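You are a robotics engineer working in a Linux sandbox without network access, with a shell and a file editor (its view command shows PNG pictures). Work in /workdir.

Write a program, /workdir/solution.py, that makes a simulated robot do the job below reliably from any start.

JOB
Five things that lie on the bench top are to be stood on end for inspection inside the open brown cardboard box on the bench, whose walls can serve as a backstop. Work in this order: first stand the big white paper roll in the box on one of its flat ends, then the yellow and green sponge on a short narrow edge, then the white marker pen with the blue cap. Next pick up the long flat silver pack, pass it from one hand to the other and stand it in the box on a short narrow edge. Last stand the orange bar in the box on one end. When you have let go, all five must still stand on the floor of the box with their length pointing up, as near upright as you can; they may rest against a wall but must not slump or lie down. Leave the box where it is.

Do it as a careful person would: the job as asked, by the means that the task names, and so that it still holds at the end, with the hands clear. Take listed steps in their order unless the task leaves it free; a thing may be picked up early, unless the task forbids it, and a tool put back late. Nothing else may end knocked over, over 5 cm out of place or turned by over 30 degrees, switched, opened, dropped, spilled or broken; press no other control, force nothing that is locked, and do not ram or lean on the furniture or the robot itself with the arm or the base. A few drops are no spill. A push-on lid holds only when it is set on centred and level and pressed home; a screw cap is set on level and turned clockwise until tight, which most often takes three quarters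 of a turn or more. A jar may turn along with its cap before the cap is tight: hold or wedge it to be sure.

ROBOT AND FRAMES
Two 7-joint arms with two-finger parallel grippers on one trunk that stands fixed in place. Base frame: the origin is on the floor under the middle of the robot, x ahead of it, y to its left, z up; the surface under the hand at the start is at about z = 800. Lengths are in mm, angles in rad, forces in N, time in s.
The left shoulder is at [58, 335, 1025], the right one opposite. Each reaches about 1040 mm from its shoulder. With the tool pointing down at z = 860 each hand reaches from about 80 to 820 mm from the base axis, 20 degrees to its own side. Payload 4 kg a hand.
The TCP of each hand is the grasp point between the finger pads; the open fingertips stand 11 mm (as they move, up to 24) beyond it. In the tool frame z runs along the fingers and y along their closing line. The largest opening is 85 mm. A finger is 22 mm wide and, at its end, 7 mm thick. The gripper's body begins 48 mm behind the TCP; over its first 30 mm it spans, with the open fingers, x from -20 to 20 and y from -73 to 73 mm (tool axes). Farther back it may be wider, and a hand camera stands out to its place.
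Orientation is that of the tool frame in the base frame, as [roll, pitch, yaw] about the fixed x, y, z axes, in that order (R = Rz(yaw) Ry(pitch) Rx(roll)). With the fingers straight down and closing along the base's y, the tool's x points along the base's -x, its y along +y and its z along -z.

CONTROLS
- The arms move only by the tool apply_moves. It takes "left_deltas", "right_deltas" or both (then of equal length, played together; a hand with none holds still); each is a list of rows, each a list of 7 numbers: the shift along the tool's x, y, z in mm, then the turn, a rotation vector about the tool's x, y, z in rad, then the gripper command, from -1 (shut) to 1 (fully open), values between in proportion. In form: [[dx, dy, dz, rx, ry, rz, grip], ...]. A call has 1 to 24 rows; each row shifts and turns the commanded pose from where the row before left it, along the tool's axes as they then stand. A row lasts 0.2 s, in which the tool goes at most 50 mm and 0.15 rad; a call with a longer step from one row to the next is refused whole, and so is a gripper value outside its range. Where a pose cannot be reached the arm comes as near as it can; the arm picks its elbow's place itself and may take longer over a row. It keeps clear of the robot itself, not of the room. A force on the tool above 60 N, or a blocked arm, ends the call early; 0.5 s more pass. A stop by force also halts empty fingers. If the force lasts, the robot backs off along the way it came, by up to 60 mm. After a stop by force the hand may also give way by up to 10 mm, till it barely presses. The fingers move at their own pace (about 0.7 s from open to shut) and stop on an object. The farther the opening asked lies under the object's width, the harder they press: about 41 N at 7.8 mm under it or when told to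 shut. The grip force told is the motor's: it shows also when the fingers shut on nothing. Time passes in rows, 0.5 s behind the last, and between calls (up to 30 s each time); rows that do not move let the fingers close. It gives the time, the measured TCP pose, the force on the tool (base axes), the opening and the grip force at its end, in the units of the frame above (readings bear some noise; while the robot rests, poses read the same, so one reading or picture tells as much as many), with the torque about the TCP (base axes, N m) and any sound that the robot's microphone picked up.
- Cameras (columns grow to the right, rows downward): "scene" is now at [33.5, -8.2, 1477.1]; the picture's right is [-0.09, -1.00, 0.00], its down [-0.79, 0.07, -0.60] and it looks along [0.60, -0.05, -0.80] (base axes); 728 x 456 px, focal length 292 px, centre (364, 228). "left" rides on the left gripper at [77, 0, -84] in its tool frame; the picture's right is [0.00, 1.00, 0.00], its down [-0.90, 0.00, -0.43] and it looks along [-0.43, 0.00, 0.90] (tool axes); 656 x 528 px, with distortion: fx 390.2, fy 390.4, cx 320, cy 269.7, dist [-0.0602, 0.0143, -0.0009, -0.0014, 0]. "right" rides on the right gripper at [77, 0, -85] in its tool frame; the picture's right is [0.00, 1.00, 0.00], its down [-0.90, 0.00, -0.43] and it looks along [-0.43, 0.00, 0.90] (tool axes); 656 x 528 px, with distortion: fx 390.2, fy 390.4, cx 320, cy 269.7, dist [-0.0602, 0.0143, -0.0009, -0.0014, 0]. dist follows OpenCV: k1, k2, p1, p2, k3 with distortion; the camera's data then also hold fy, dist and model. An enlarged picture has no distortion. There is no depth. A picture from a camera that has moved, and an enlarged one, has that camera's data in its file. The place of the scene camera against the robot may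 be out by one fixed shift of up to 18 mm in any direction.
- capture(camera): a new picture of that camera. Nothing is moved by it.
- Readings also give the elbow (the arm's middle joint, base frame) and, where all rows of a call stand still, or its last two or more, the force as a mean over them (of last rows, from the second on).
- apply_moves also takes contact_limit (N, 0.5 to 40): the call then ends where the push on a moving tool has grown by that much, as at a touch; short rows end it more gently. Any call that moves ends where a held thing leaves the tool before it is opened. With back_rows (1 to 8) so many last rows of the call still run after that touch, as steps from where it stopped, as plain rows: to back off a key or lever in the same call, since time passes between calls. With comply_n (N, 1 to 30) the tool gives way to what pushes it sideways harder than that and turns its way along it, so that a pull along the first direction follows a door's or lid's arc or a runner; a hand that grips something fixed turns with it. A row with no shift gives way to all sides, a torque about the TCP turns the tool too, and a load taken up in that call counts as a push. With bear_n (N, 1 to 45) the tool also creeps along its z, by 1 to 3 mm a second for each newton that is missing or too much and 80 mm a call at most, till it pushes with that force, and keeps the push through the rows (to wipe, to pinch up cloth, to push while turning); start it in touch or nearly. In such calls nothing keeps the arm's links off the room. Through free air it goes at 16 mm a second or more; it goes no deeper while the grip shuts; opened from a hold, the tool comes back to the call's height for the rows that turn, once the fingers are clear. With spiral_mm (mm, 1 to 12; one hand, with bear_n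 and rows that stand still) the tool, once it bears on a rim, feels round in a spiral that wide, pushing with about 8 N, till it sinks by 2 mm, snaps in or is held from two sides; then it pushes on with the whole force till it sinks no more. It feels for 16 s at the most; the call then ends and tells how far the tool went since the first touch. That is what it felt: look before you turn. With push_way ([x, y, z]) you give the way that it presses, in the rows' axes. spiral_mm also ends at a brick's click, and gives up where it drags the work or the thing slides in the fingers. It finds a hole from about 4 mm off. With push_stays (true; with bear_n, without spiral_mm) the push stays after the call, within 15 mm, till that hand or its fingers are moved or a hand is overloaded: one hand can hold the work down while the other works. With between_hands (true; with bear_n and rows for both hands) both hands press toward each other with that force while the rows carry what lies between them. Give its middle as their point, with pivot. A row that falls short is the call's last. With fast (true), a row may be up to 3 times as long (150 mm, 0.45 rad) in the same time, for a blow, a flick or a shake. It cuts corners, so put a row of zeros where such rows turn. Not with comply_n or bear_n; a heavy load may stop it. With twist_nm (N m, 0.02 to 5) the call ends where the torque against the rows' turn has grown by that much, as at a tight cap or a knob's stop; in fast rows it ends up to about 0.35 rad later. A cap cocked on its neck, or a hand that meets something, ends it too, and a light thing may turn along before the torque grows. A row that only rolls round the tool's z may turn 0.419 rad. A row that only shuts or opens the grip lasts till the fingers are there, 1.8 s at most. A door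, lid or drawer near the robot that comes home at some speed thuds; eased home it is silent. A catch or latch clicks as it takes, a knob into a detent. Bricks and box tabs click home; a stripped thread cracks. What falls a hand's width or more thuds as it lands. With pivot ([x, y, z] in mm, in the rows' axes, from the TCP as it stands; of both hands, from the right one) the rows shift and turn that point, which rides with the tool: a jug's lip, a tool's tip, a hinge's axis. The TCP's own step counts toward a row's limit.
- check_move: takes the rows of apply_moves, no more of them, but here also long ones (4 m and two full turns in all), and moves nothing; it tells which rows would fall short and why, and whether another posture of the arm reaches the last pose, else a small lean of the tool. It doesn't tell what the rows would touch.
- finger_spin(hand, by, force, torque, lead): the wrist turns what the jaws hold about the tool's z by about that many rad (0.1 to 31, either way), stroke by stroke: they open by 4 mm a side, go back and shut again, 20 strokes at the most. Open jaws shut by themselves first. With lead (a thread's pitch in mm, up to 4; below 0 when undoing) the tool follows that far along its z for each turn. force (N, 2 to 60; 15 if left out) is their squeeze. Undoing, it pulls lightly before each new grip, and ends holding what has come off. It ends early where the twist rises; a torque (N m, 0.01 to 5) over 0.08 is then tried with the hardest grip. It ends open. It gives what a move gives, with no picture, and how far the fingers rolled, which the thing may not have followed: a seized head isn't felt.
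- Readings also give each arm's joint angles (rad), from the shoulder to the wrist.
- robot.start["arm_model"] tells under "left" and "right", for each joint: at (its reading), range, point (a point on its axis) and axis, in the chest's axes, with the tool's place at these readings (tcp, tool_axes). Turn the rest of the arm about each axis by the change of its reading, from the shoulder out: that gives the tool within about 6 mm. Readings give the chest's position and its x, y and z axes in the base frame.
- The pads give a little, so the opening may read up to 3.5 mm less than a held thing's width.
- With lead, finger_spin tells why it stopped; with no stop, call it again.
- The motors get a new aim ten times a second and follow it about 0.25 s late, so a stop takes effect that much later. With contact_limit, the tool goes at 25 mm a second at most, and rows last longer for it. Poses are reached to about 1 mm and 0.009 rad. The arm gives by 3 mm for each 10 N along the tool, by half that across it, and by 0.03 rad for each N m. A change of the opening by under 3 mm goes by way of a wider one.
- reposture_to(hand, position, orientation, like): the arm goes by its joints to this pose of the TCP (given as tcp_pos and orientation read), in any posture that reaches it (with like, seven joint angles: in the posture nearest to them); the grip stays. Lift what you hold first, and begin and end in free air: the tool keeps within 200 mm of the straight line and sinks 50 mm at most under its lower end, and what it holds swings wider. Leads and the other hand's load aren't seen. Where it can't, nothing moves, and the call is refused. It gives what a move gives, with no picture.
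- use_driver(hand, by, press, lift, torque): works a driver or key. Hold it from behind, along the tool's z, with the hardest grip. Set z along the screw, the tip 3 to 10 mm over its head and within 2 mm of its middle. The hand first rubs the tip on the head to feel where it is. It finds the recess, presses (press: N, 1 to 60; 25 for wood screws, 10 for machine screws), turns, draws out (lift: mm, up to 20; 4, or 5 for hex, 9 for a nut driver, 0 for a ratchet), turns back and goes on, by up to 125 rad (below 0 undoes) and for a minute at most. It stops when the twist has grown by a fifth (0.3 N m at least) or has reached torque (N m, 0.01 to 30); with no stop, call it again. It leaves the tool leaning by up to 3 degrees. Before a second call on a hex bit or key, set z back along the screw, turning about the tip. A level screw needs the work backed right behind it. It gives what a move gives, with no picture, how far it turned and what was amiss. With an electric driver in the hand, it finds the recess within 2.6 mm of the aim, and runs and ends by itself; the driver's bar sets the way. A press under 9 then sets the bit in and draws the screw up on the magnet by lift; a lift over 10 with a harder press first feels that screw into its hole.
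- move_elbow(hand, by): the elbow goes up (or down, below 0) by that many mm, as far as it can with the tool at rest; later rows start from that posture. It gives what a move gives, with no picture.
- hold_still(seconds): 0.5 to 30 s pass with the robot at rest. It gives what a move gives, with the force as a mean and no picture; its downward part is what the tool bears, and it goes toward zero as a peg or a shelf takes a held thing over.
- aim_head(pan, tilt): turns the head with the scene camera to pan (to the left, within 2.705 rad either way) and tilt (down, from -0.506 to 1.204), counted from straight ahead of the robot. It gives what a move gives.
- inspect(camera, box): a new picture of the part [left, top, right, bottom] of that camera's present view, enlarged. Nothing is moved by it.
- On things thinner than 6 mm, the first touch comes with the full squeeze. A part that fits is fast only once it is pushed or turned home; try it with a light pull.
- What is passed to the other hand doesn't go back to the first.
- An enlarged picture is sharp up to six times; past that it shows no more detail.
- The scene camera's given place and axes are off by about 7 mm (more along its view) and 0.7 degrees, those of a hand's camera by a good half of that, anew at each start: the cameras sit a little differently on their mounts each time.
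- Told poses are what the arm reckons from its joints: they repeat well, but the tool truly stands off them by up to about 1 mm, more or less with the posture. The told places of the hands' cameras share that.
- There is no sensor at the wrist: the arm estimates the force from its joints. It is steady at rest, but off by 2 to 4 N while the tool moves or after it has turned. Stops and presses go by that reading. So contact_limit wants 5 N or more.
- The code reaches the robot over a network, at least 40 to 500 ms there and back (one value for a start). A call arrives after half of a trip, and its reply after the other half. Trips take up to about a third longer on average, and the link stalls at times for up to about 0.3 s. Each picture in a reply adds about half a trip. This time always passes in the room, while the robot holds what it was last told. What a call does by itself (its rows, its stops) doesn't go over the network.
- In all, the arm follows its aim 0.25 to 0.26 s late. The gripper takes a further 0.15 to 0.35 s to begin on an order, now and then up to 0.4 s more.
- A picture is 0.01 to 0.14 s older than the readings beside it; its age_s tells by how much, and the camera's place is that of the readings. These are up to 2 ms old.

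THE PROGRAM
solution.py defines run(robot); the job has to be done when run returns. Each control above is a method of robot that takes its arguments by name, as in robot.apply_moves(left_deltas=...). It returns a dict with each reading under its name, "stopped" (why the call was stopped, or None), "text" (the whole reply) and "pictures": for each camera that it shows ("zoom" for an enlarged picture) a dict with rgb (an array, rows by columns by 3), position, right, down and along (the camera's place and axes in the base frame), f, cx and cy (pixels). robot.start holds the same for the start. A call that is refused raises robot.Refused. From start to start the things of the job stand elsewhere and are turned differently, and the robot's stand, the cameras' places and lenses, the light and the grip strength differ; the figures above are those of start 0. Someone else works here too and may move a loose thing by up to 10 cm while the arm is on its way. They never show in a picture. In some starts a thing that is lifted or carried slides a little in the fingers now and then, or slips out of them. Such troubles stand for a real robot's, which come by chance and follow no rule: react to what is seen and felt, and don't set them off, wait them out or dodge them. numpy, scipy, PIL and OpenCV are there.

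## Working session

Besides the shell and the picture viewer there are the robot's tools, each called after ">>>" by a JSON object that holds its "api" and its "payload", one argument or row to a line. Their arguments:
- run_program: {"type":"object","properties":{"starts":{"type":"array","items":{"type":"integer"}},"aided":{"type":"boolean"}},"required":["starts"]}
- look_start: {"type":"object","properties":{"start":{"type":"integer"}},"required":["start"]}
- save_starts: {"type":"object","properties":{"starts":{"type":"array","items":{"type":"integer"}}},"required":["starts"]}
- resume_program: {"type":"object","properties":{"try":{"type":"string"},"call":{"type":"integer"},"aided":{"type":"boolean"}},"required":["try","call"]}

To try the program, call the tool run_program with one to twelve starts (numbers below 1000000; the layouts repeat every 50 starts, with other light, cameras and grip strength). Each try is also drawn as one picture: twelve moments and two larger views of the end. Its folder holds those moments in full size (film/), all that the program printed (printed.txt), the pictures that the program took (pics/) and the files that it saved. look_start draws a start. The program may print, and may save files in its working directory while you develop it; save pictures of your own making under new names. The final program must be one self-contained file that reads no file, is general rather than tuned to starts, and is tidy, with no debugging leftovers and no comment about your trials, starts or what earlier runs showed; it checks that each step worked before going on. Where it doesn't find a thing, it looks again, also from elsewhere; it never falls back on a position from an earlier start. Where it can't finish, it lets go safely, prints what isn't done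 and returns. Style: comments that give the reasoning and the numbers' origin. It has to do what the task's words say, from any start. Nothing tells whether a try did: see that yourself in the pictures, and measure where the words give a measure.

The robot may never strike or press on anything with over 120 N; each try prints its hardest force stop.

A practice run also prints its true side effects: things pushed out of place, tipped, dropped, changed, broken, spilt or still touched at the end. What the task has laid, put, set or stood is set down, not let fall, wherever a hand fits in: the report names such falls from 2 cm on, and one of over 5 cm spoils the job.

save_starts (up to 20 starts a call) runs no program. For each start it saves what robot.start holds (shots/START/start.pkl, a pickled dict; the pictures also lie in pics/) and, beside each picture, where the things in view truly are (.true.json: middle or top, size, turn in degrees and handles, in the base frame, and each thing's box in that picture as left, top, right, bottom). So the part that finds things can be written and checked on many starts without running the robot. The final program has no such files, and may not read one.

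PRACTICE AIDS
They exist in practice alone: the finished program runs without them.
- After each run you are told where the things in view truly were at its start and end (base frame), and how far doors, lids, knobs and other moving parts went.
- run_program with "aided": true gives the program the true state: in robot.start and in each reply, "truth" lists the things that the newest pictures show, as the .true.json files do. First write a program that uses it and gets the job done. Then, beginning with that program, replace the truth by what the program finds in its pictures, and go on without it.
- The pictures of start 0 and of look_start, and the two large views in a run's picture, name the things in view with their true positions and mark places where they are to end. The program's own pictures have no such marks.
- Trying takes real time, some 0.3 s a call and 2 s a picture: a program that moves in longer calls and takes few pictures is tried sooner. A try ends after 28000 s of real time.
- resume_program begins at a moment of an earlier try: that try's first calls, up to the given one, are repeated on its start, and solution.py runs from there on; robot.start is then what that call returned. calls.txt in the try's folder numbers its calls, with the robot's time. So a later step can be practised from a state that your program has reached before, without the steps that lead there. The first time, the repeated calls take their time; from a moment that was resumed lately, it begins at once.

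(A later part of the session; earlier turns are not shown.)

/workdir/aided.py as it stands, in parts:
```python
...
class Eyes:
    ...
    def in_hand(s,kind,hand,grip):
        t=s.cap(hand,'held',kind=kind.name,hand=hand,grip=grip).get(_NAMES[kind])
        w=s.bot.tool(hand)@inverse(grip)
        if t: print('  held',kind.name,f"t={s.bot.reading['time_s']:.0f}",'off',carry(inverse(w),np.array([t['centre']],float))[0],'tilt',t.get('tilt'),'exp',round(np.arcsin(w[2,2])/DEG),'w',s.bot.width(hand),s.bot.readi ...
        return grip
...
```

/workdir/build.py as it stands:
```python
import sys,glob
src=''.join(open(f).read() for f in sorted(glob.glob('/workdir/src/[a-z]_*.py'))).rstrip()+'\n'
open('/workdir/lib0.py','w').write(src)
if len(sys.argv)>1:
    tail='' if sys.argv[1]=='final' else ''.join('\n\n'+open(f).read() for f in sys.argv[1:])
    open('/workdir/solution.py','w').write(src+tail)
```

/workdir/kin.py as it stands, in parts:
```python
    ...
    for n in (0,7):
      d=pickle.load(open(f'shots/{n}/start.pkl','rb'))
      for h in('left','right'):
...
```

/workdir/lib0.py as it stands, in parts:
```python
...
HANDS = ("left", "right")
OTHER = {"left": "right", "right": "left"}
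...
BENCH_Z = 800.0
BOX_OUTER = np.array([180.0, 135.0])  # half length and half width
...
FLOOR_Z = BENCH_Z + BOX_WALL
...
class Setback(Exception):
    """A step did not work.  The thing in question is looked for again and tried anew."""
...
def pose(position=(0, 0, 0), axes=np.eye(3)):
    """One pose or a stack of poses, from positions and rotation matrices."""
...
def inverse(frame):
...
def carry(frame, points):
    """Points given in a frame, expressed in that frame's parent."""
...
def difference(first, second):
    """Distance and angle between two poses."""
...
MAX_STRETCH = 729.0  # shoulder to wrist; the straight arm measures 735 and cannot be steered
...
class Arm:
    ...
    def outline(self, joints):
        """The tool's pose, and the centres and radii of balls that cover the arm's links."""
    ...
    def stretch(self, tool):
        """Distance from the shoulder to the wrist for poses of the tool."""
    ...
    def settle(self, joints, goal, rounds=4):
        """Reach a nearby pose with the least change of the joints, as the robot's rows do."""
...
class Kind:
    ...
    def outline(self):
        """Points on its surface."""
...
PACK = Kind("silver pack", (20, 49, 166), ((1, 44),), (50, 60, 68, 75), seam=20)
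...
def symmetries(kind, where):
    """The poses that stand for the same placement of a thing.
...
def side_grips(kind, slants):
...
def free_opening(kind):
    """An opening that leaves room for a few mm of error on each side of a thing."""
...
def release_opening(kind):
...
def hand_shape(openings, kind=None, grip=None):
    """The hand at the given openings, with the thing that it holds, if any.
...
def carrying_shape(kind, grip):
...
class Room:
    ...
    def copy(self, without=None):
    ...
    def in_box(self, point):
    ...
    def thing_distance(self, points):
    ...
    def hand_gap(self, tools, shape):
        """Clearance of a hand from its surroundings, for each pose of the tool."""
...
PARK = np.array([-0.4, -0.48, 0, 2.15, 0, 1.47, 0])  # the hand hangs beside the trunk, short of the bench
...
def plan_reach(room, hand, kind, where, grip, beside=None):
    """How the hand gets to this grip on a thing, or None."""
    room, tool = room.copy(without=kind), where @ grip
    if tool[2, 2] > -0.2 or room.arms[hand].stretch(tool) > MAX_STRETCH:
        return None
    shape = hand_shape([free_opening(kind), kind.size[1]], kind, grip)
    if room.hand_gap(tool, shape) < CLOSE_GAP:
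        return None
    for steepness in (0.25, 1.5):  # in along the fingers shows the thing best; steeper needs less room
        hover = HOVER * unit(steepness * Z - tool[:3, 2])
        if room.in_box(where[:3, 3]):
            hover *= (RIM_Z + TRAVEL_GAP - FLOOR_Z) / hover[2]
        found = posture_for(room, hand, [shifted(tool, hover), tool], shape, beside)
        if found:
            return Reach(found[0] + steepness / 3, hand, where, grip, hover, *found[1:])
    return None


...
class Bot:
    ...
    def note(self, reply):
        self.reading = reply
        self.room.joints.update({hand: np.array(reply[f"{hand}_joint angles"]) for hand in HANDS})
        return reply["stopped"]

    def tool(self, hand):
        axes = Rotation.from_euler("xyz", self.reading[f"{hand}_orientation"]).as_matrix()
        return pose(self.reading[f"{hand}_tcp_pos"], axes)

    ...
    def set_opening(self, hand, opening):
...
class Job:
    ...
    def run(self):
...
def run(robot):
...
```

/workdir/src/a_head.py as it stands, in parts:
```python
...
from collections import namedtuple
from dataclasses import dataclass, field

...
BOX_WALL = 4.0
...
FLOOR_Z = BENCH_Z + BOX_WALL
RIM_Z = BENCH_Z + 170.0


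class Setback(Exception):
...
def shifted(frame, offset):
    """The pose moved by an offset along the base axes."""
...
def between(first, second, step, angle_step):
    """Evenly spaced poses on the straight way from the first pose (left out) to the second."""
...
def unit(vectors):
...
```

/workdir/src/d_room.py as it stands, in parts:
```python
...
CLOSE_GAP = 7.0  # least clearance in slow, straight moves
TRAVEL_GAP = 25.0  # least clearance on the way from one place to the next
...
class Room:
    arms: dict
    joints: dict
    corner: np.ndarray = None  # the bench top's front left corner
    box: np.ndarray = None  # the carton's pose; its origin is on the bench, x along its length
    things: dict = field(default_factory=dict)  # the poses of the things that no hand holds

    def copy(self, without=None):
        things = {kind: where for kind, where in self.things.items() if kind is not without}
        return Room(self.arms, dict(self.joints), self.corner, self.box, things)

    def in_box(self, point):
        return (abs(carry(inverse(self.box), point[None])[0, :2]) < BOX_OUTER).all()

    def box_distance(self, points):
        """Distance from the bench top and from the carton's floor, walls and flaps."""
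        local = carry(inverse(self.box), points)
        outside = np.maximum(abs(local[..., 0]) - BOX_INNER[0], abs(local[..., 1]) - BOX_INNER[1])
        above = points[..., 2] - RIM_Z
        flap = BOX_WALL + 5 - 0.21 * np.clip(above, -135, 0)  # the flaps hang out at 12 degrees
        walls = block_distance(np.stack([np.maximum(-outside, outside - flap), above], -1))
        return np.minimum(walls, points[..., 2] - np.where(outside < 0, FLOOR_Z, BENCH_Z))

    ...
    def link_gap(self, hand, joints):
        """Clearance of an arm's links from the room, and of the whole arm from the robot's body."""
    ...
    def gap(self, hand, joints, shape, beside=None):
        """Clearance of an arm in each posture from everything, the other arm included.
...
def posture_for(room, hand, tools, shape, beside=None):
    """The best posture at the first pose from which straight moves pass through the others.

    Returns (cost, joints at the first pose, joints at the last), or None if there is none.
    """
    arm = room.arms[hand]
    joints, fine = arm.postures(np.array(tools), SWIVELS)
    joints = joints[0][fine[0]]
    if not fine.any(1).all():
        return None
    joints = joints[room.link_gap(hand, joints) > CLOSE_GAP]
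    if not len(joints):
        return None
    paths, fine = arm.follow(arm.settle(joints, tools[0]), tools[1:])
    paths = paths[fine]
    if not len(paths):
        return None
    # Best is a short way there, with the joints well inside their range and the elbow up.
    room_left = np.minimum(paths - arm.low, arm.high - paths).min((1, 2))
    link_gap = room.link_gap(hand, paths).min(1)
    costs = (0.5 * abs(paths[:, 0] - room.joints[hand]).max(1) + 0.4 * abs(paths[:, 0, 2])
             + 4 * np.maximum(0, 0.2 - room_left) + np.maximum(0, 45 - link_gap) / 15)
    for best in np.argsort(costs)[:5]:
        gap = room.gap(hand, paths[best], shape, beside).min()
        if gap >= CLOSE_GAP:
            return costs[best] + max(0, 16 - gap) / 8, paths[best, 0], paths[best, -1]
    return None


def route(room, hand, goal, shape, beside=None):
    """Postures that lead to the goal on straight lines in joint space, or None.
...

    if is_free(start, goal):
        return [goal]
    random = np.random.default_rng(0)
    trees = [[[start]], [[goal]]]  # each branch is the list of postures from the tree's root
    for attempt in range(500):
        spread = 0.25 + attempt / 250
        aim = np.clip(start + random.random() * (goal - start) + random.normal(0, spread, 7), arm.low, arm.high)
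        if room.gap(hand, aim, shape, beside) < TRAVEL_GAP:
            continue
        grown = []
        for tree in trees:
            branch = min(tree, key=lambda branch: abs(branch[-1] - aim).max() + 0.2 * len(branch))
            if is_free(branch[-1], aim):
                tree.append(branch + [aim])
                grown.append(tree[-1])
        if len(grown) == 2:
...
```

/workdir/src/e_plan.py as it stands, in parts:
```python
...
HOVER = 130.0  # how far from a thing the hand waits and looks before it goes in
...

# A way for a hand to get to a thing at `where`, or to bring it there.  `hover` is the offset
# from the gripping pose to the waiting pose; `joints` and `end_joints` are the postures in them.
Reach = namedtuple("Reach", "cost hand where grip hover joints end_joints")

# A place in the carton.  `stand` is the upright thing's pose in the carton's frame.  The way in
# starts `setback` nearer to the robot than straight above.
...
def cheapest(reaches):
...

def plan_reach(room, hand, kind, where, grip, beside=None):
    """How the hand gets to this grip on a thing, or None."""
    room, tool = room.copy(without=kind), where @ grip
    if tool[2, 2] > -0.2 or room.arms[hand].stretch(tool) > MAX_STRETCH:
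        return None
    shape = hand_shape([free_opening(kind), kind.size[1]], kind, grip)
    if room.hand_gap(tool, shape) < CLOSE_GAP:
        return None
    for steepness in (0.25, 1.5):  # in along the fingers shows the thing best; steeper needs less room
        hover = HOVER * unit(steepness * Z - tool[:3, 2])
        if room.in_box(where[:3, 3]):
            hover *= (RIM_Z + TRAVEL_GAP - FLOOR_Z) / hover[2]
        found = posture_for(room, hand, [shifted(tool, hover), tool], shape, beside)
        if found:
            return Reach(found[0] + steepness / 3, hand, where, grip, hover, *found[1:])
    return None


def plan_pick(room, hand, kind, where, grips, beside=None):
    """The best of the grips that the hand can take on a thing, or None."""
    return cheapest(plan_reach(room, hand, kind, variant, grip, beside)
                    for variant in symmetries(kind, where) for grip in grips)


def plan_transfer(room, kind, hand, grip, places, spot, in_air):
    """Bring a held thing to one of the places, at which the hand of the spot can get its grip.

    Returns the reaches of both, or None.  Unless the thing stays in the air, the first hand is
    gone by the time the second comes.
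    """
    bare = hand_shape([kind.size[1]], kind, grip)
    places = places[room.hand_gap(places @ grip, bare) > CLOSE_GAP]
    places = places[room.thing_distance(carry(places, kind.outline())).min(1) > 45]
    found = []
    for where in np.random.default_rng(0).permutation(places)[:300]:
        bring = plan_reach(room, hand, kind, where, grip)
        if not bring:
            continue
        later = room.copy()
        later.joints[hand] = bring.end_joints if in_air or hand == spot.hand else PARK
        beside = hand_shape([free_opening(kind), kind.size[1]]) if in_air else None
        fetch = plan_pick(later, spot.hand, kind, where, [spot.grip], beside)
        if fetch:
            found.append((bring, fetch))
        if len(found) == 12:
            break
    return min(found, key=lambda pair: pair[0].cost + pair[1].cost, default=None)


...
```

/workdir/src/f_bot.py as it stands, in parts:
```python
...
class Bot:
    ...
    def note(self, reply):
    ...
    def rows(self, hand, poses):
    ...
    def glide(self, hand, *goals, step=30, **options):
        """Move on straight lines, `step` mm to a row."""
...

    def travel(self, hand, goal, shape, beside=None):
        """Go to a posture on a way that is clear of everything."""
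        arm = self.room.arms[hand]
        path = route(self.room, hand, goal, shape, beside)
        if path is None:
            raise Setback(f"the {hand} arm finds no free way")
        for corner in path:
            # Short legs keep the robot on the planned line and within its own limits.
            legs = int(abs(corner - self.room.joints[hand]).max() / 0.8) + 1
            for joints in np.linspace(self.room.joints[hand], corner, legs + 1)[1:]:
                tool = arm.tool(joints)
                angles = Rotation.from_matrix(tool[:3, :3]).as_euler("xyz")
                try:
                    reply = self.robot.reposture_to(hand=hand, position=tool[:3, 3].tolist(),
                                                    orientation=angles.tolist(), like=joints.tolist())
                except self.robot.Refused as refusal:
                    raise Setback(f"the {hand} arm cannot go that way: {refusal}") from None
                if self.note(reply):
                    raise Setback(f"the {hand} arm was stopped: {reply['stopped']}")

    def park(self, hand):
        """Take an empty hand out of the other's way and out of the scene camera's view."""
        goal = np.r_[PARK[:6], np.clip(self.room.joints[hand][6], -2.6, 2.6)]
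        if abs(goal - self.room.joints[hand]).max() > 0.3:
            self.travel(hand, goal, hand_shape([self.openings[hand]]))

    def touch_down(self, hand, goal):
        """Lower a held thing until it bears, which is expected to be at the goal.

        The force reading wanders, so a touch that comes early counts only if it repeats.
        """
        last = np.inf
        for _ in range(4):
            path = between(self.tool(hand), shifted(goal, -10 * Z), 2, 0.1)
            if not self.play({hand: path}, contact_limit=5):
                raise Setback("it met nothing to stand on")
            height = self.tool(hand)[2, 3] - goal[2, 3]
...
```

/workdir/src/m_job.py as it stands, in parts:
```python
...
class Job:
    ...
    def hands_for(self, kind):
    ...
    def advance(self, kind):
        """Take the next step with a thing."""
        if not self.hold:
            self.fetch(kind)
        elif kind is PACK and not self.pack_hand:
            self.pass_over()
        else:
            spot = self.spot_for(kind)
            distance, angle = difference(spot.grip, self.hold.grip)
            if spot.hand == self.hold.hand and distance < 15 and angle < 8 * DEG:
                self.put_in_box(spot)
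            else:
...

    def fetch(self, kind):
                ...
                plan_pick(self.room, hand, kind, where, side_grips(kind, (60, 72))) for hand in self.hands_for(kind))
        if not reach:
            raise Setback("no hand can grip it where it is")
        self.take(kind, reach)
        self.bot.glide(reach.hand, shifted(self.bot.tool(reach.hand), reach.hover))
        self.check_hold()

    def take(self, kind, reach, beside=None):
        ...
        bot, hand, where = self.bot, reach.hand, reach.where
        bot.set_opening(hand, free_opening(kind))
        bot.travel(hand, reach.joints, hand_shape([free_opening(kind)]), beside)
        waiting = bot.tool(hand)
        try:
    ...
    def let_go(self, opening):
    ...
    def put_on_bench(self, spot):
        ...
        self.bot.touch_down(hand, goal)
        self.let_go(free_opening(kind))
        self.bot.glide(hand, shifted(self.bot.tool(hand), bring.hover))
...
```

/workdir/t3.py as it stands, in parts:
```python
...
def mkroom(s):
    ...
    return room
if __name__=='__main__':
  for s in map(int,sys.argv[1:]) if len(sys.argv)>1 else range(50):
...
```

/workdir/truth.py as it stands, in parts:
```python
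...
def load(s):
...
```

```bash
cd /workdir; python3 - <<'E'
p='src/f_bot.py'; s=open(p).read()
old=s[s.index('    def travel('):s.index('    def park(')]
new='''    def travel(self, hand, goal, shape, beside=None):
        """Go to a posture on a way that is clear of everything."""
        path = route(self.room, hand, goal, shape, beside)
        if path is None:
            raise Setback(f"the {hand} arm finds no free way")
        for corner in path:
            if not any(self.advance(hand, corner) for _ in range(20)):
                raise Setback(f"the {hand} arm does not get there")

    def advance(self, hand, goal):
        """Make one leg toward a posture.  Returns whether it was the last.

        Short legs keep the robot on the planned line.  It often refuses those that begin or end
        with a straight wrist; then a shorter one is tried, and last of all plain rows.
        """
        arm, start = self.room.arms[hand], self.room.joints[hand]
        way = max(abs(goal - start).max(), 0.01)
        for share in 1 / np.ceil(way / np.array([0.9, 0.6, 0.3])):
            joints = start + share * (goal - start)
            if share < 1 and abs(joints[5]) < 0.15:
                continue
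            tool = arm.tool(joints)
            angles = Rotation.from_matrix(tool[:3, :3]).as_euler("xyz")
            try:
                stopped = self.note(self.robot.reposture_to(hand=hand, position=tool[:3, 3].tolist(),
                                                            orientation=angles.tolist(), like=joints.tolist()))
                break
            except self.robot.Refused:
                continue
        else:
            stopped = self.glide(hand, *arm.tool(np.linspace(start, joints, 5)[1:]))
        if stopped:
            raise Setback(f"the {hand} arm was stopped: {stopped}")
        return share == 1

'''
s=s.replace(old,new); open(p,'w').write(s)
p='src/d_room.py'; s=open(p).read()
s=s.replace('''    # Best is a short way there, with the joints well inside their range and the elbow up.''','''    # Best is a short way there, with the elbow up, the wrist bent and all joints well in range.''')
s=s.replace('''             + 4 * np.maximum(0, 0.2 - room_left)''','''             + 4 * np.maximum(0, 0.25 - abs(paths[:, :, 5]).min(1))
             + 4 * np.maximum(0, 0.2 - room_left)''')
s=s.replace("        if room.gap(hand, aim, shape, beside) < TRAVEL_GAP:","        if abs(aim[5]) < 0.3 or room.gap(hand, aim, shape, beside) < TRAVEL_GAP:")
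open(p,'w').write(s)
s=open('aided.py').read()
s+='''
_adv=Job.advance; _fails=[0]
def _adv2(s,k):
    try: _adv(s,k)
    except Setback:
        _fails[0]+=1
        if _fails[0]>5: raise RuntimeError('too many setbacks')
        raise
Job.advance=_adv2
'''
open('aided.py','w').write(s)
E
python3 build.py aided.py
```

```text
(no output)
```

>>> {"api": "run_program", "payload": {
  "starts": [0],
  "aided": true
}}

```text
start 0: the program crashed; ended at 257 s after 136 calls; force stops 0; side effects: fish stick is still touched; picture: runs/017_start0/film.png
truly, at the start (base frame, mm): till roll middle [521.0, 393.0, 833.0], turned -126.0 degrees; sponge middle [508.0, 215.0, 816.0]; marker pen middle [435.0, 226.0, 809.0], turned 96.0 degrees; dried fish pack middle [470.0, -150.0, 810.0], turned -90.0 degrees; crisp bar middle [470.0, -350.0, 814.0], turned -90.0 degrees; left carton flap middle [610.0, -31.0, 904.0], turned to 12.0 degrees (shut 0.0, open 270.0); back carton flap middle [751.0, 171.0, 904.0], turned to 11.9 degrees (shut 0.0, open 270.0); top bench drawer middle [590.0, 104.0, 686.0], slid to 0.0 (shut 0.0, open 455.0); stock carton middle [796.0, 28.0, 885.0], turned 17.0 degrees; front carton flap middle [841.0, -116.0, 904.0], turned to 11.9 degrees (shut 0.0, open 270.0)
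truly, at the end (base frame, mm): till roll middle [761.0, 98.0, 844.0], turned 103.0 degrees; sponge middle [737.0, 26.0, 851.0]; marker pen middle [931.0, -46.0, 871.0], turned -43.0 degrees; dried fish pack middle [487.0, -150.0, 939.0], turned -90.0 degrees; crisp bar middle [470.0, -350.0, 814.0], turned -90.0 degrees; left carton flap middle [610.0, -31.0, 904.0], turned to 12.0 degrees (shut 0.0, open 270.0); front carton flap middle [841.0, -116.0, 904.0], turned to 11.9 degrees (shut 0.0, open 270.0); stock carton middle [796.0, 28.0, 885.0], turned 17.0 degrees; back carton flap middle [751.0, 171.0, 904.0], turned to 11.9 degrees (shut 0.0, open 270.0); bars key middle [692.0, -519.0, 880.0], slid to -0.0 (shut 0.0, open 3.0)
truly, parts that move: left carton flap turns from 0 (shut) to 270 (open) degrees: 12 at the start, 12 to 12 on the way, 12 at the end; back carton flap turns from 0 (shut) to 270 (open) degrees: 11.9 at the start, 11.9 to 11.9 on the way, 11.9 at the end; top bench drawer slides from 0 (shut) to 455 (open) mm: 0 at the start, 0 to 0 on the way, 0 at the end; front carton flap turns from 0 (shut) to 270 (open) degrees: 11.9 at the start, 11.9 to 11.9 on the way, 11.9 at the end; second bench drawer slides from 0 (shut) to 455 (open) mm: 0 at the start, 0 to 0 on the way, 0 at the end; right carton flap turns from 0 (shut) to 270 (open) degrees: 12 at the start, 12 to 12 on the way, 12 at the end; bars key slides from 0 (shut) to 3 (open) mm: -0 at the start, -0 to -0 on the way, -0 at the end; bags key slides from 0 (shut) to 3 (open) mm: -0 at the start, -0 to -0 on the way, -0 at the end
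oll', 'centre': [761.0, 98.0, 844.0], 'size': [80.0, 66.0, 66.0], 'yaw': 112.0, 'tilt': 90, 'foot_top_z': [804.0, 884.0]} exp [760.8  96.  843. ]
  held sponge t=101 off [-5.2  0.6 -1.5] tilt None exp 0 w 46.8 6.1
  held sponge t=117 off [-5.  -0.4 -1. ] tilt None exp 90 w 46.8 6.2
  touch -2.8 [0.4, -0.2, 3.1]
  held sponge t=173 off [-2.5  0.7 -5.5] tilt None exp 90 w 46.4 5.6
  held sponge t=180 off [-2.7 -0.1 -6. ] tilt None exp 90 w 46.4 5.7
  held sponge t=183 off [-2.1 -0.1 -6.2] tilt None exp 90 w 46.4 5.7
  touch 0.8 [0.3, -1.2, 3.2]
  stands {'name': 'sponge', 'centre': [737.0, 26.0, 851.0], 'corners': [[772.0, 22.0, 886.0], [719.0, 56.0, 884.0], [703.0, 30.0, 819.0], [756.0, -4.0, 817.0]], 'top_z': 899.0} exp [737.1  23.4 849.9]
  held marker pen t=215 off [-1.1 -0.7  0.7] tilt 0 exp 0 w 16.8 40.9
  held marker pen t=222 off [-0.3 -0.4 -0.3] tilt 90 exp 90 w 16.8 41.1
  held marker pen t=225 off [ 0.2 -0.2 -0.7] tilt 90 exp 90 w 16.8 40.5
  touch 0.1 [-0.6, -0.1, 2.4]
  stands {'name': 'marker pen', 'centre': [931.0, -46.0, 871.0], 'size': [135.0, 20.0, 18.0], 'yaw': -43.0, 'tilt': 90, 'foot_top_z': [804.0, 939.0]} exp [931.8 -46.  871.5]
  held silver pack t=257 off [-0.2 -0.7  0.2] tilt 90 exp 0 w 49.1 40.4
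silver pack: the hands find no place to meet
silver pack: the hands find no place to meet
silver pack: the hands find no place to meet
silver pack: the hands find no place to meet
silver pack: the hands find no place to meet
Traceback (most recent call last):
  File "solution.py", line 1221, in _adv2
    try: _adv(s,k)
         ~~~~^^^^^
  File "solution.py", line 1007, in advance
    self.pass_over()
    ~~~~~~~~~~~~~~^^
  File "solution.py", line 1074, in pass_over
    raise Setback("the hands find no place to meet")
<run_path>.Setback: the hands find no place to meet

During handling of the above exception, another exception occurred:

Traceback (most recent call last):
  File "solution.py", line 1134, in run
    Job(robot).run()
    ~~~~~~~~~~~~~~^^
  File "solution.py", line 979, in run
    self.advance(kind)
    ~~~~~~~~~~~~^^^^^^
  File "solution.py", line 1224, in _adv2
    if _fails[0]>5: raise RuntimeError('too many setbacks')
                    ^^^^^^^^^^^^^^^^^^^^^^^^^^^^^^^^^^^^^^^
RuntimeError: too many setbacks
```

View /workdir/runs/017_start0/film.png

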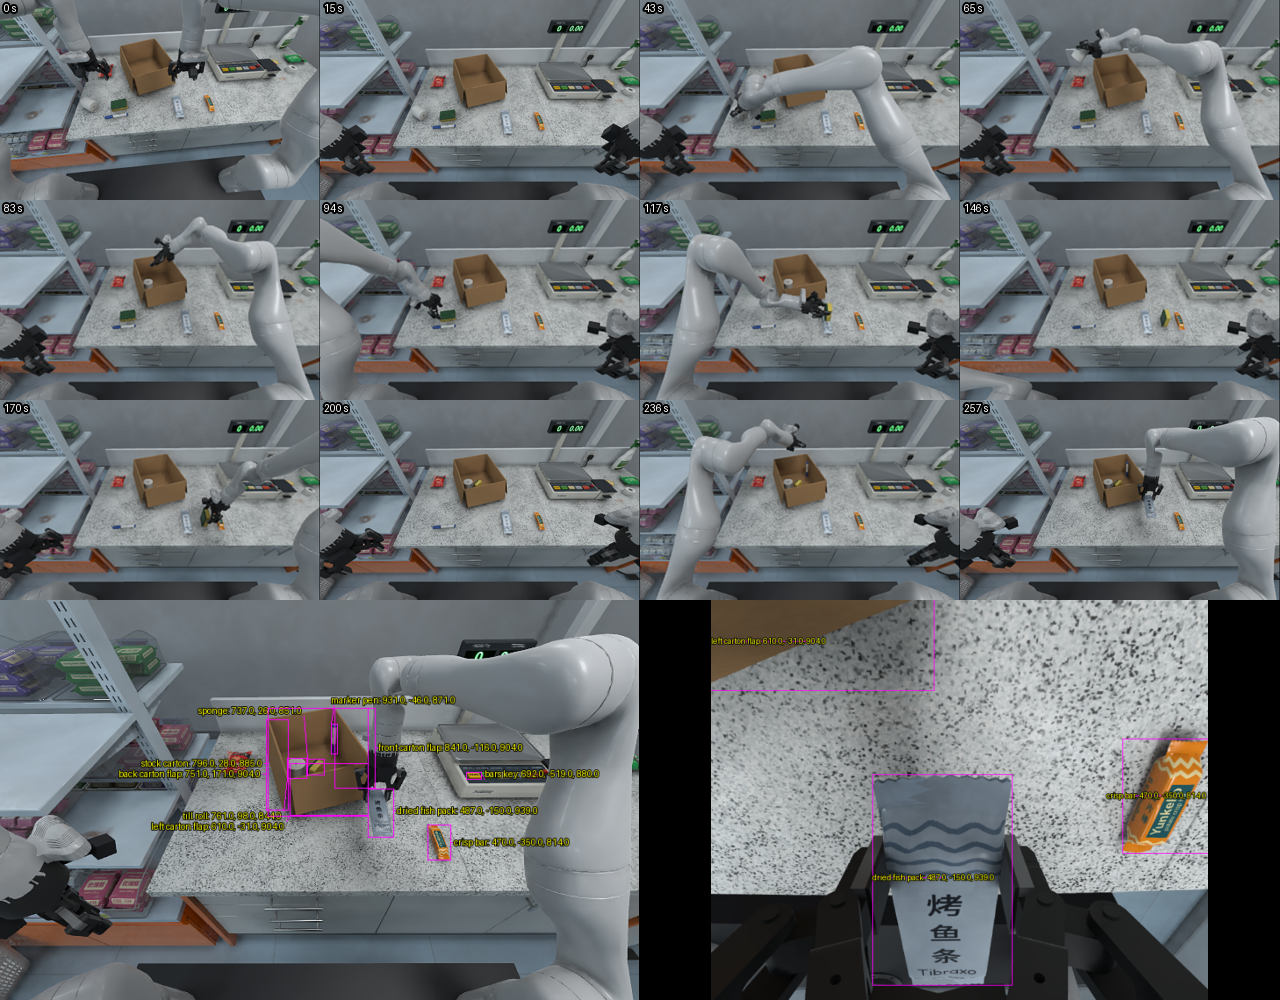

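```bash
cd /workdir; head -8 runs/017_start0/printed.txt | cut -c1-250; awk '{print $4}' runs/017_start0/calls.txt | sort | uniq -c; ls -l --time-style=full-iso runs/017_start0/d*.pkl | awk '{print substr($7,1,8), $9}' | sed 's/runs.017_start0.//' | paste - - - -; ps aux --sort=-%cpu | head -5; nproc
```

```text
layout 4.4 r50t1(-13,75) r20t1(-59,13) l60t1(108,-110) l60t1(-54,-115 s0) r60t1(157,1 s-0)
  held paper roll t=52 off [-1.8 -0.   0.4] tilt 1 exp 0 w 65.5 40.6
  held paper roll t=68 off [-2.1 -0.1  0.7] tilt 90 exp 90 w 65.5 40.7
  held paper roll t=72 off [-2.5  0.2  0.8] tilt 90 exp 90 w 65.5 40.5
  touch -1.0 [1.3, 0.9, 0.3]
  stands {'name': 'till roll', 'centre': [761.0, 98.0, 844.0], 'size': [80.0, 66.0, 66.0], 'yaw': 112.0, 'tilt': 90, 'foot_top_z': [804.0, 884.0]} exp [760.8  96.  843. ]
  held sponge t=101 off [-5.2  0.6 -1.5] tilt None exp 0 w 46.8 6.1
  held sponge t=117 off [-5.  -0.4 -1. ] tilt None exp 90 w 46.8 6.2
      1 aim_head
     52 apply_moves
     40 capture
      3 inspect
     33 reposture_to
07:43:58 d001_start.pkl	07:44:03 d002_calib.pkl	07:44:05 d003_calib.pkl	07:44:09 d004_calib.pkl
07:44:10 d005_calib.pkl	07:44:17 d006_calib.pkl	07:44:18 d007_calib.pkl	07:44:19 d008_survey.pkl
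07:44:20 d009_tile.pkl	07:44:22 d010_tile.pkl	07:44:22 d011_tile.pkl	07:44:24 d012_round.pkl
07:45:07 d013_follow.pkl	07:45:11 d014_follow.pkl	07:45:23 d015_held.pkl	07:45:53 d016_held.pkl
07:45:55 d017_box.pkl	07:46:01 d018_held.pkl	07:46:18 d019_stands.pkl	07:46:26 d020_round.pkl
07:46:31 d021_follow.pkl	07:46:35 d022_follow.pkl	07:46:50 d023_held.pkl	07:47:41 d024_held.pkl
07:48:37 d025_round.pkl	07:48:42 d026_follow.pkl	07:48:46 d027_follow.pkl	07:49:00 d028_held.pkl
07:49:22 d029_held.pkl	07:49:25 d030_box.pkl	07:49:37 d031_held.pkl	07:50:06 d032_stands.pkl
07:50:12 d033_round.pkl	07:50:19 d034_follow.pkl	07:50:22 d035_follow.pkl	07:50:32 d036_held.pkl
07:50:41 d037_held.pkl	07:50:43 d038_box.pkl	07:50:49 d039_held.pkl	07:51:07 d040_stands.pkl
07:51:14 d041_round.pkl	07:51:21 d042_follow.pkl	07:51:24 d043_follow.pkl	07:51:34 d044_held.pkl
USER       PID %CPU %MEM    VSZ   RSS TTY      STAT START   TIME COMMAND
root         1  0.2  0.3  66864 14556 ?        S<Ll 06:03   0:20 /process_api --firecracker-init --addr 0.0.0.0:2024 --max-ws-buffer-size 32768 --block-local-connections --log-vsock-port 5002 --control-vsock-port 5001 --listen-vsock-port 2024 --tcp-readiness-only --auth-required
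root      1308  0.0  0.0      0     0 ?        I    06:32   0:00 [kworker/1:1-cgroup_free]
root      2480  0.0  0.0      0     0 ?        I    07:35   0:00 [kworker/0:1-events]
2
```

```bash
cd /workdir; python3 - <<'E'
p='src/e_plan.py'; s=open(p).read()
s=s.replace('''    shape = hand_shape([free_opening(kind), kind.size[1]], kind, grip)
    if room.hand_gap(tool, shape)''','''    shape = hand_shape([free_opening(kind), kind.size[1]], None if beside else kind, grip)
    if room.hand_gap(tool, shape)''')
open(p,'w').write(s)
E
cat > fake.py <<'E'
"""Kinematic stand-in for the simulator: tests planning and logic only."""
import os; os.environ['OMP_NUM_THREADS']='1'
import sys,time,io,contextlib,traceback
import lib0; from t3 import *
class Refused(Exception): pass
class Fake:
    Refused=Refused
    def __init__(s,n):
        s.d=pickle.load(open(f'shots/{n}/start.pkl','rb')); s.room=mkroom(n); s.A=s.room.arms
        s.q={h:np.array(s.d[h+'_joint angles']) for h in HANDS}; s.w={h:85. for h in HANDS}; s.hold={}; s.t=0; s.things=s.room.things; s.calls=0
        s.start={**s.d,**s.reply()}; s.mingap=99; s.carry=0
    def reply(s,stopped=None):
        r={'stopped':stopped,'time_s':s.t,'text':''}; s.calls+=1
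        for h in HANDS:
            T=s.A[h].tool(s.q[h]); r.update({h+'_joint angles':list(s.q[h]),h+'_tcp_pos':list(T[:3,3]),h+'_orientation':list(Rotation.from_matrix(T[:3,:3]).as_euler('xyz')),h+'_width':s.w[h],h+'_grasp_force':(40 if h in s.hold else 0),h+'_force':[0,0,0]})
        return r
    def sync(s,h):
        if h in s.hold: k,g=s.hold[h]; s.things[k]=s.A[h].tool(s.q[h])@inverse(g)
    def tick(s,dt): s.t+=dt; s.carry+=dt*bool(s.hold)
    def aim_head(s,**k): return s.reply()
    def hold_still(s,seconds): s.tick(seconds); return s.reply()
    def reposture_to(s,hand,position,orientation,like):
        like=np.array(like); s.tick(.5+3*abs(like-s.q[hand]).max())
        s.q[hand]=s.A[hand].settle(like+np.random.normal(0,.02,7),s.A[hand].tool(like)); s.sync(hand); return s.reply()
    def apply_moves(s,contact_limit=None,**k):
        s.tick(.5); T={n[:-7]:s.A[n[:-7]].tool(s.q[n[:-7]]) for n in k}
        for i in range(len(next(iter(k.values())))):
            s.tick(.2)
            for n,rows in k.items():
                h=n[:-7]; r=np.array(rows[i]); assert np.linalg.norm(r[:3])<=50 and (np.linalg.norm(r[3:6])<=.15 or np.linalg.norm(r[3:5])<1e-3 and abs(r[5])<.41),r
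                T[h]=T[h]@pose(r[:3],Rotation.from_rotvec(r[3:6]).as_matrix()); s.q[h]=s.A[h].settle(s.q[h],T[h]); s.sync(h)
                if difference(T[h],s.A[h].tool(s.q[h]))[0]>2: return s.reply('fell short')
                if ((s.q[h]<s.A[h].low-.1)|(s.q[h]>s.A[h].high+.1)).any(): print('JOINT LIMIT',h,s.q[h].round(2))
                w=(r[6]+1)*42.5
                if h in s.hold:
                    kind=s.hold[h][0]
                    if w>kind.size[1]: del s.hold[h]; s.w[h]=w
                    elif contact_limit:
                        low=carry(s.things[kind],kind.outline())[:,2].min()
                        if low<=(FLOOR_Z if s.room.in_box(s.things[kind][:3,3]) else BENCH_Z)+.01: return s.reply('contact')
                else:
                    s.w[h]=w
                    for kind,where in s.things.items():
                        if w<kind.size[1] and np.linalg.norm(np.maximum(abs(carry(inverse(where),T[h][None,:3,3])[0])-kind.half,0))<15:
                            s.hold[h]=(kind,inverse(where)@T[h]); s.w[h]=max(w,kind.size[1]-13) if kind.is_soft else kind.size[1]
        return s.reply()
class Eyes:
    def __init__(s,bot): s.bot=bot; s.room=bot.room; s.f=bot.robot
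    def survey(s):
        s.room.box=s.f.room.box; s.room.corner=s.f.room.corner
        for h in HANDS: s.f.q[h]=PARK+np.eye(7)[6]*-2
        s.bot.note(s.f.reply())
    def look_round(s,kind): s.room.things.update(s.f.things)
    def follow(s,kind,hand,where): return min(symmetries(kind,s.f.things[kind]),key=lambda v:difference(v,where)[1])
    def in_hand(s,kind,hand,grip): return grip
    def check_box(s,hand): pass
    def stands(s,kind,hand): return True
lib0.Eyes=Eyes
_pl=lib0.plan_layout; LOG=[]
def pl(o,*a,**k):
    r=_pl(o,*a,**k); LOG.append(f'L{r[1]:.0f}' if r else 'L-'); return r
lib0.plan_layout=pl
_b=lib0.Job.put_on_bench
def b(s,*a): LOG.append('stage:'+s.hold.kind.name[-4:]); return _b(s,*a)
lib0.Job.put_on_bench=b
if __name__=='__main__':
    for n in map(int,sys.argv[1:]):
        f=Fake(n); t0=time.time(); LOG.clear(); out=io.StringIO()
        with contextlib.redirect_stdout(out):
            try: lib0.run(f)
            except Exception: traceback.print_exc(file=out,limit=-3)
        ok=[f.room.in_box(w[:3,3]) and abs(w[2,2])>.99 for w in f.things.values()]
        lines=out.getvalue().splitlines()
        print(n,'OK' if all(ok) else f'FAIL {np.array(ok)*1}',f'sim {f.t:.0f}s carry {f.carry:.0f}s cpu {time.time()-t0:.0f}s calls {f.calls}',*LOG[:12],'|',' | '.join(f'{l} x{lines.count(l)}' for l in dict.fromkeys(lines)),flush=True)
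E
python3 build.py aided.py; cp lib0.py /tmp/lib0.bak; (timeout 500 python3 fake.py 0 1 2 > /tmp/a.txt & timeout 500 python3 fake.py 44 16 3 > /tmp/b.txt; wait); cat /tmp/a.txt /tmp/b.txt
```

```text
0 OK sim 230s carry 115s cpu 35s calls 125 L4 stage:onge | 
1 FAIL [1 1 1 0 1] sim 156s carry 59s cpu 23s calls 81 L3 | silver pack: no hand can grip it where it is x14
2 OK sim 213s carry 112s cpu 15s calls 112 L5 | 
44 OK sim 266s carry 130s cpu 20s calls 144 L23 stage: pen stage: bar | 
16 OK sim 268s carry 133s cpu 17s calls 145 L22 stage:onge stage: bar | 
3 OK sim 207s carry 108s cpu 12s calls 110 L12 | 
```

```bash
cd /workdir; cat > t6.py <<'E'
from t3 import *
for s in range(50):
    r=mkroom(s); o=[]
    for k,w in r.things.items():
        p=carry(w,k.outline()); loc=carry(inverse(r.box),p); d=(abs(loc[:,:2])-BOX_OUTER).max(1).min()
        t=r.copy(without=k).thing_distance(p).min(); e=min(p[:,0].min()-r.corner[0],r.corner[1]-p[:,1].max())
        if d<50 or t<30 or e<10: o.append(f'{k.name[-4:]} wall {d:.0f} thing {t:.0f} edge {e:.0f}')
    if o: print(s,o)
E
python3 t6.py; python3 -c "
from PIL import Image
im=Image.open('shots/1/pics/000_right.png'); im.save('v/m.png')"
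```

```text
1 ['roll wall 549 thing 231 edge -6', 'pack wall 15 thing 115 edge 67']
4 ['onge wall 321 thing 57 edge 1']
5 ['onge wall 328 thing 127 edge -8']
9 ['onge wall 303 thing 130 edge -8']
12 [' pen wall 37 thing 122 edge 140']
13 [' pen wall 126 thing 25 edge 80', 'pack wall 94 thing 27 edge 67']
14 ['roll wall 477 thing 117 edge -3']
17 ['roll wall 353 thing 45 edge -6', ' pen wall 306 thing 97 edge 7']
18 ['onge wall 41 thing 56 edge 181']
19 ['roll wall 172 thing 29 edge 108', 'onge wall 310 thing 132 edge -10', ' pen wall 131 thing 27 edge 192']
20 ['roll wall 380 thing 70 edge 9']
21 [' pen wall 119 thing 24 edge 91', 'pack wall 103 thing 26 edge 67']
23 ['roll wall 195 thing 23 edge 71', 'onge wall 193 thing 23 edge 49', ' pen wall 148 thing 66 edge -5', 'pack wall 18 thing 65 edge 67']
25 ['roll wall 227 thing 58 edge -10']
26 ['onge wall 359 thing 25 edge 67', ' pen wall 204 thing 24 edge 114', 'pack wall 38 thing 160 edge 67']
29 [' pen wall 38 thing 37 edge 225']
30 ['roll wall 262 thing 143 edge -6']
31 ['onge wall 387 thing 71 edge -13']
32 ['roll wall 204 thing 51 edge -1', 'onge wall 326 thing 51 edge 7']
33 ['roll wall 380 thing 135 edge 8', ' pen wall 292 thing 85 edge -9']
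37 ['pack wall 41 thing 160 edge 67']
38 [' pen wall 245 thing 67 edge -8']
39 ['onge wall 410 thing 85 edge -3', 'pack wall 34 thing 44 edge 67']
42 [' pen wall 199 thing 60 edge -6', 'pack wall 42 thing 160 edge 67']
43 ['onge wall 387 thing 50 edge -9', ' pen wall 186 thing 82 edge 9']
46 ['roll wall 564 thing 107 edge -13']
48 ['roll wall 16 thing 55 edge 146', 'onge wall 162 thing 55 edge -5']
49 ['roll wall 332 thing 72 edge -14']
```

View /workdir/v/m.png

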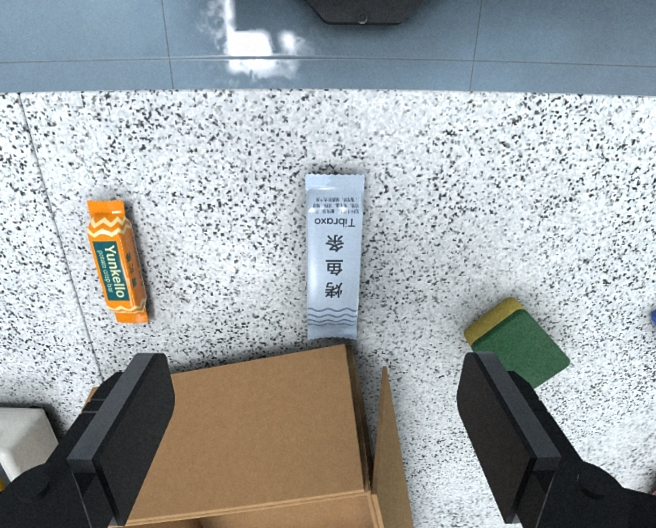

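```bash
cd /workdir; python3 - <<'E'
p='src/e_plan.py'; s=open(p).read()
old=s[s.index('# A way for a hand to get to a thing'):s.index('# A place in the carton.')]
new='''# A way for a hand to get to a thing at `where`, or to bring it there.  `hover` is the offset
# from the gripping pose to the waiting pose; `joints` and `end_joints` are the postures in them.
Reach = namedtuple("Reach", "cost hand where grip opening hover joints end_joints")

'''
s=s.replace(old,new)
old=s[s.index('def plan_reach'):s.index('def plan_pick')]
new='''def plan_reach(room, hand, kind, where, grip, beside=None):
    """How the hand gets to this grip on a thing and away with it, or None."""
    room, tool = room.copy(without=kind), where @ grip
    if tool[2, 2] > -0.2 or room.arms[hand].stretch(tool) > MAX_STRETCH:
        return None
    for penalty, opening in enumerate((free_opening(kind), release_opening(kind))):
        shape = hand_shape([opening, kind.size[1]])
        if room.hand_gap(tool, shape) >= room.least_gap:
            break
    else:
        return None
    drawn = shifted(tool, room.way_out(kind, where))
    for steepness in (0.25, 1.5):  # in along the fingers shows the thing best; steeper needs less room
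        hover = HOVER * unit(steepness * Z - tool[:3, 2])
        if room.in_box(where[:3, 3]):
            hover *= (RIM_Z + TRAVEL_GAP - FLOOR_Z) / hover[2]
        lift = between(drawn, shifted(drawn, hover), 25, 1)
        if room.hand_gap(lift, carrying_shape(kind, grip)).min() < room.least_gap:
            continue
        found = posture_for(room, hand, [shifted(tool, hover), tool], shape, beside)
        if found:
            return Reach(found[0] + steepness / 3 + penalty, hand, where, grip, opening, hover, *found[1:])
    return None


'''
s=s.replace(old,new)
s=s.replace("    bare = hand_shape([kind.size[1]], kind, grip)\n    places = places[room.hand_gap(places @ grip, bare) > CLOSE_GAP]","    places = places[room.hand_gap(places @ grip, carrying_shape(kind, grip)) > CLOSE_GAP]")
open(p,'w').write(s)
p='src/d_room.py'; s=open(p).read()
s=s.replace('''# the poses of the things that no hand holds
''','''# the poses of the things that no hand holds
    least_gap: float = CLOSE_GAP
''').replace("return Room(self.arms, dict(self.joints), self.corner, self.box, things)","return replace(self, joints=dict(self.joints), things=things)")
s=s.replace('''    def box_distance(self, points):''','''    def way_out(self, kind, where):
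        """The shift that draws a thing on the bench out from under the carton's flaps."""
        points = carry(inverse(self.box) @ where, kind.outline())
        outside = abs(points[:, :2]) - BOX_OUTER
        nearest = outside.max(1).argmin()
        side = outside[nearest].argmax()
        lacking = FLAP_REACH + CLOSE_GAP - outside[nearest, side]
        if lacking <= 0 or self.in_box(where[:3, 3]):
            return np.zeros(3)
        return lacking * np.sign(points[nearest, side]) * self.box[:3, side] + 3 * Z

    def box_distance(self, points):''')
s=s.replace("        flap = BOX_WALL + 5 - 0.21 * np.clip(above, -135, 0)  # the flaps hang out at 12 degrees\n","        flap = BOX_WALL + np.interp(above, [-FLAP_DROP, 0], [FLAP_REACH, 5])\n")
s=s.replace("joints = joints[room.link_gap(hand, joints) > CLOSE_GAP]","joints = joints[room.link_gap(hand, joints) > room.least_gap]").replace("        if gap >= CLOSE_GAP:","        if gap >= room.least_gap:")
open(p,'w').write(s)
p='src/a_head.py'; s=open(p).read()
s=s.replace("from dataclasses import dataclass, field","from dataclasses import dataclass, field, replace").replace("RIM_Z = BENCH_Z + 170.0\n","RIM_Z = BENCH_Z + 170.0\nFLAP_DROP, FLAP_REACH = 132.0, 33.0  # the 135 mm flaps hang from the rim, 12 degrees outward\n"); open(p,'w').write(s)
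p='src/m_job.py'; s=open(p).read()
s=s.replace('''        self.bot.glide(reach.hand, shifted(self.bot.tool(reach.hand), reach.hover))
''','''        tool = self.bot.tool(reach.hand)
        drawn = shifted(tool, self.room.way_out(kind, tool @ inverse(reach.grip)))
        self.bot.glide(reach.hand, drawn, shifted(drawn, reach.hover), step=20)
''')
s=s.replace('''        bot.set_opening(hand, free_opening(kind))
        bot.travel(hand, reach.joints, hand_shape([free_opening(kind)]), beside)''','''        bot.set_opening(hand, reach.opening)
        bot.travel(hand, reach.joints, hand_shape([reach.opening]), beside)''').replace('''            bot.set_opening(hand, free_opening(kind))
            bot.glide(hand, waiting)''','''            bot.set_opening(hand, reach.opening)
            bot.glide(hand, waiting)''').replace("self.let_go(free_opening(kind))","self.let_go(bring.opening)")
open(p,'w').write(s)
E
python3 build.py aided.py; (timeout 570 python3 fake.py $(seq 0 2 48) > /tmp/a.txt & timeout 570 python3 fake.py $(seq 1 2 49) > /tmp/b.txt; wait); cat /tmp/a.txt /tmp/b.txt | sort -n
```

```text
0 OK sim 218s carry 107s cpu 23s calls 117 L4 stage:onge | 
1 OK sim 255s carry 122s cpu 20s calls 133 L3 stage: bar | 
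2 OK sim 216s carry 115s cpu 15s calls 112 L5 | 
3 OK sim 210s carry 111s cpu 11s calls 111 L12 | 
4 OK sim 214s carry 107s cpu 26s calls 113 L6 stage:roll | 
5 OK sim 216s carry 103s cpu 18s calls 113 L2 | 
6 OK sim 212s carry 107s cpu 22s calls 111 L1 | 
7 OK sim 253s carry 120s cpu 25s calls 136 L5 stage:roll stage: pen | 
8 OK sim 216s carry 103s cpu 25s calls 118 L4 stage:roll | 
9 OK sim 263s carry 136s cpu 18s calls 142 L18 stage: pen stage: bar | 
10 OK sim 224s carry 109s cpu 19s calls 120 L7 stage: bar | 
11 OK sim 248s carry 121s cpu 17s calls 134 L18 stage: pen stage: bar | 
12 OK sim 200s carry 97s cpu 17s calls 106 L7 | 
13 OK sim 210s carry 101s cpu 12s calls 111 L4 | 
14 OK sim 226s carry 108s cpu 33s calls 120 L6 stage:onge | 
15 OK sim 208s carry 103s cpu 18s calls 111 L2 | 
16 OK sim 273s carry 137s cpu 19s calls 145 L22 stage:onge stage: bar | 
17 OK sim 247s carry 117s cpu 28s calls 127 L5 stage:onge | 
18 OK sim 195s carry 99s cpu 18s calls 104 L2 | 
19 OK sim 193s carry 97s cpu 30s calls 105 L2 | 
20 OK sim 236s carry 120s cpu 24s calls 127 L9 stage:onge | 
21 OK sim 216s carry 115s cpu 27s calls 113 L2 | 
22 OK sim 225s carry 113s cpu 22s calls 121 L10 stage:onge | 
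23 OK sim 189s carry 93s cpu 20s calls 103 L2 | 
24 OK sim 240s carry 108s cpu 12s calls 123 L15 stage:onge | 
25 OK sim 232s carry 118s cpu 22s calls 117 L2 | 
26 OK sim 210s carry 105s cpu 15s calls 114 L1 | 
27 OK sim 231s carry 115s cpu 12s calls 124 L14 stage: bar | 
28 OK sim 200s carry 105s cpu 16s calls 106 L3 | 
29 OK sim 222s carry 110s cpu 18s calls 121 L3 L2 stage: pen | marker pen: its place in the carton is out of reach x1
30 OK sim 228s carry 111s cpu 13s calls 122 L6 stage: bar | 
31 OK sim 257s carry 128s cpu 12s calls 138 L16 stage: pen stage: bar | 
32 OK sim 230s carry 110s cpu 10s calls 123 L13 stage: bar | 
33 OK sim 204s carry 100s cpu 13s calls 110 L4 | 
34 OK sim 210s carry 106s cpu 13s calls 112 L9 | 
35 OK sim 207s carry 109s cpu 19s calls 112 L1 | 
36 OK sim 202s carry 101s cpu 18s calls 108 L2 | 
37 FAIL [1 1 1 1 0] sim 163s carry 83s cpu 23s calls 88 L4 | orange bar: no hand can grip it where it is x14
38 OK sim 236s carry 115s cpu 23s calls 124 L6 stage:roll | 
39 OK sim 209s carry 99s cpu 17s calls 114 L7 stage:roll | 
40 OK sim 250s carry 125s cpu 18s calls 138 L7 stage:roll stage:onge | 
41 OK sim 205s carry 103s cpu 19s calls 109 L5 | 
42 OK sim 194s carry 91s cpu 21s calls 104 L2 | 
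43 OK sim 189s carry 92s cpu 23s calls 103 L2 | 
44 OK sim 271s carry 135s cpu 17s calls 144 L23 stage: pen stage: bar | 
45 OK sim 221s carry 111s cpu 20s calls 115 L3 | 
46 OK sim 269s carry 134s cpu 29s calls 141 L8 stage:roll stage: bar | 
47 OK sim 236s carry 121s cpu 41s calls 124 L6 stage:roll | 
48 OK sim 206s carry 104s cpu 33s calls 111 L1 | 
49 OK sim 250s carry 132s cpu 38s calls 132 L9 stage:onge | 
```

```bash
cd /workdir; python3 - <<'E'
p='src/m_job.py'; s=open(p).read()
old=s[s.index("        if kind is PACK and not self.pack_hand:\n            reach = plan_pick"):s.index("        if not reach:\n")]
new='''        if kind is PACK and not self.pack_hand:
            reach = plan_any_pick(self.room, [OTHER[spot.hand]], kind, where)
        else:
            reach = (plan_pick(self.room, spot.hand, kind, where, [spot.grip])
                     or plan_any_pick(self.room, self.hands_for(kind), kind, where))
'''
s=s.replace(old,new); open(p,'w').write(s)
p='src/e_plan.py'; s=open(p).read()
s=s.replace('''def plan_transfer(''','''def plan_any_pick(room, hands, kind, where):
    """A grip that only serves to move the thing.  Slanting ones are best, for they can stand it up."""
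    for least_gap, slants in itertools.product((CLOSE_GAP, 2), ((60, 72), (84,), (48, 96, 110, 125))):
        reach = cheapest(plan_pick(replace(room, least_gap=least_gap), hand, kind, where, side_grips(kind, slants))
                         for hand in hands)
        if reach:
            return reach
    return None


def plan_transfer(''')
open(p,'w').write(s)
E
python3 build.py aided.py; python3 fake.py 37
```

```text
37 OK sim 222s carry 110s cpu 23s calls 119 L4 stage: bar | 
```

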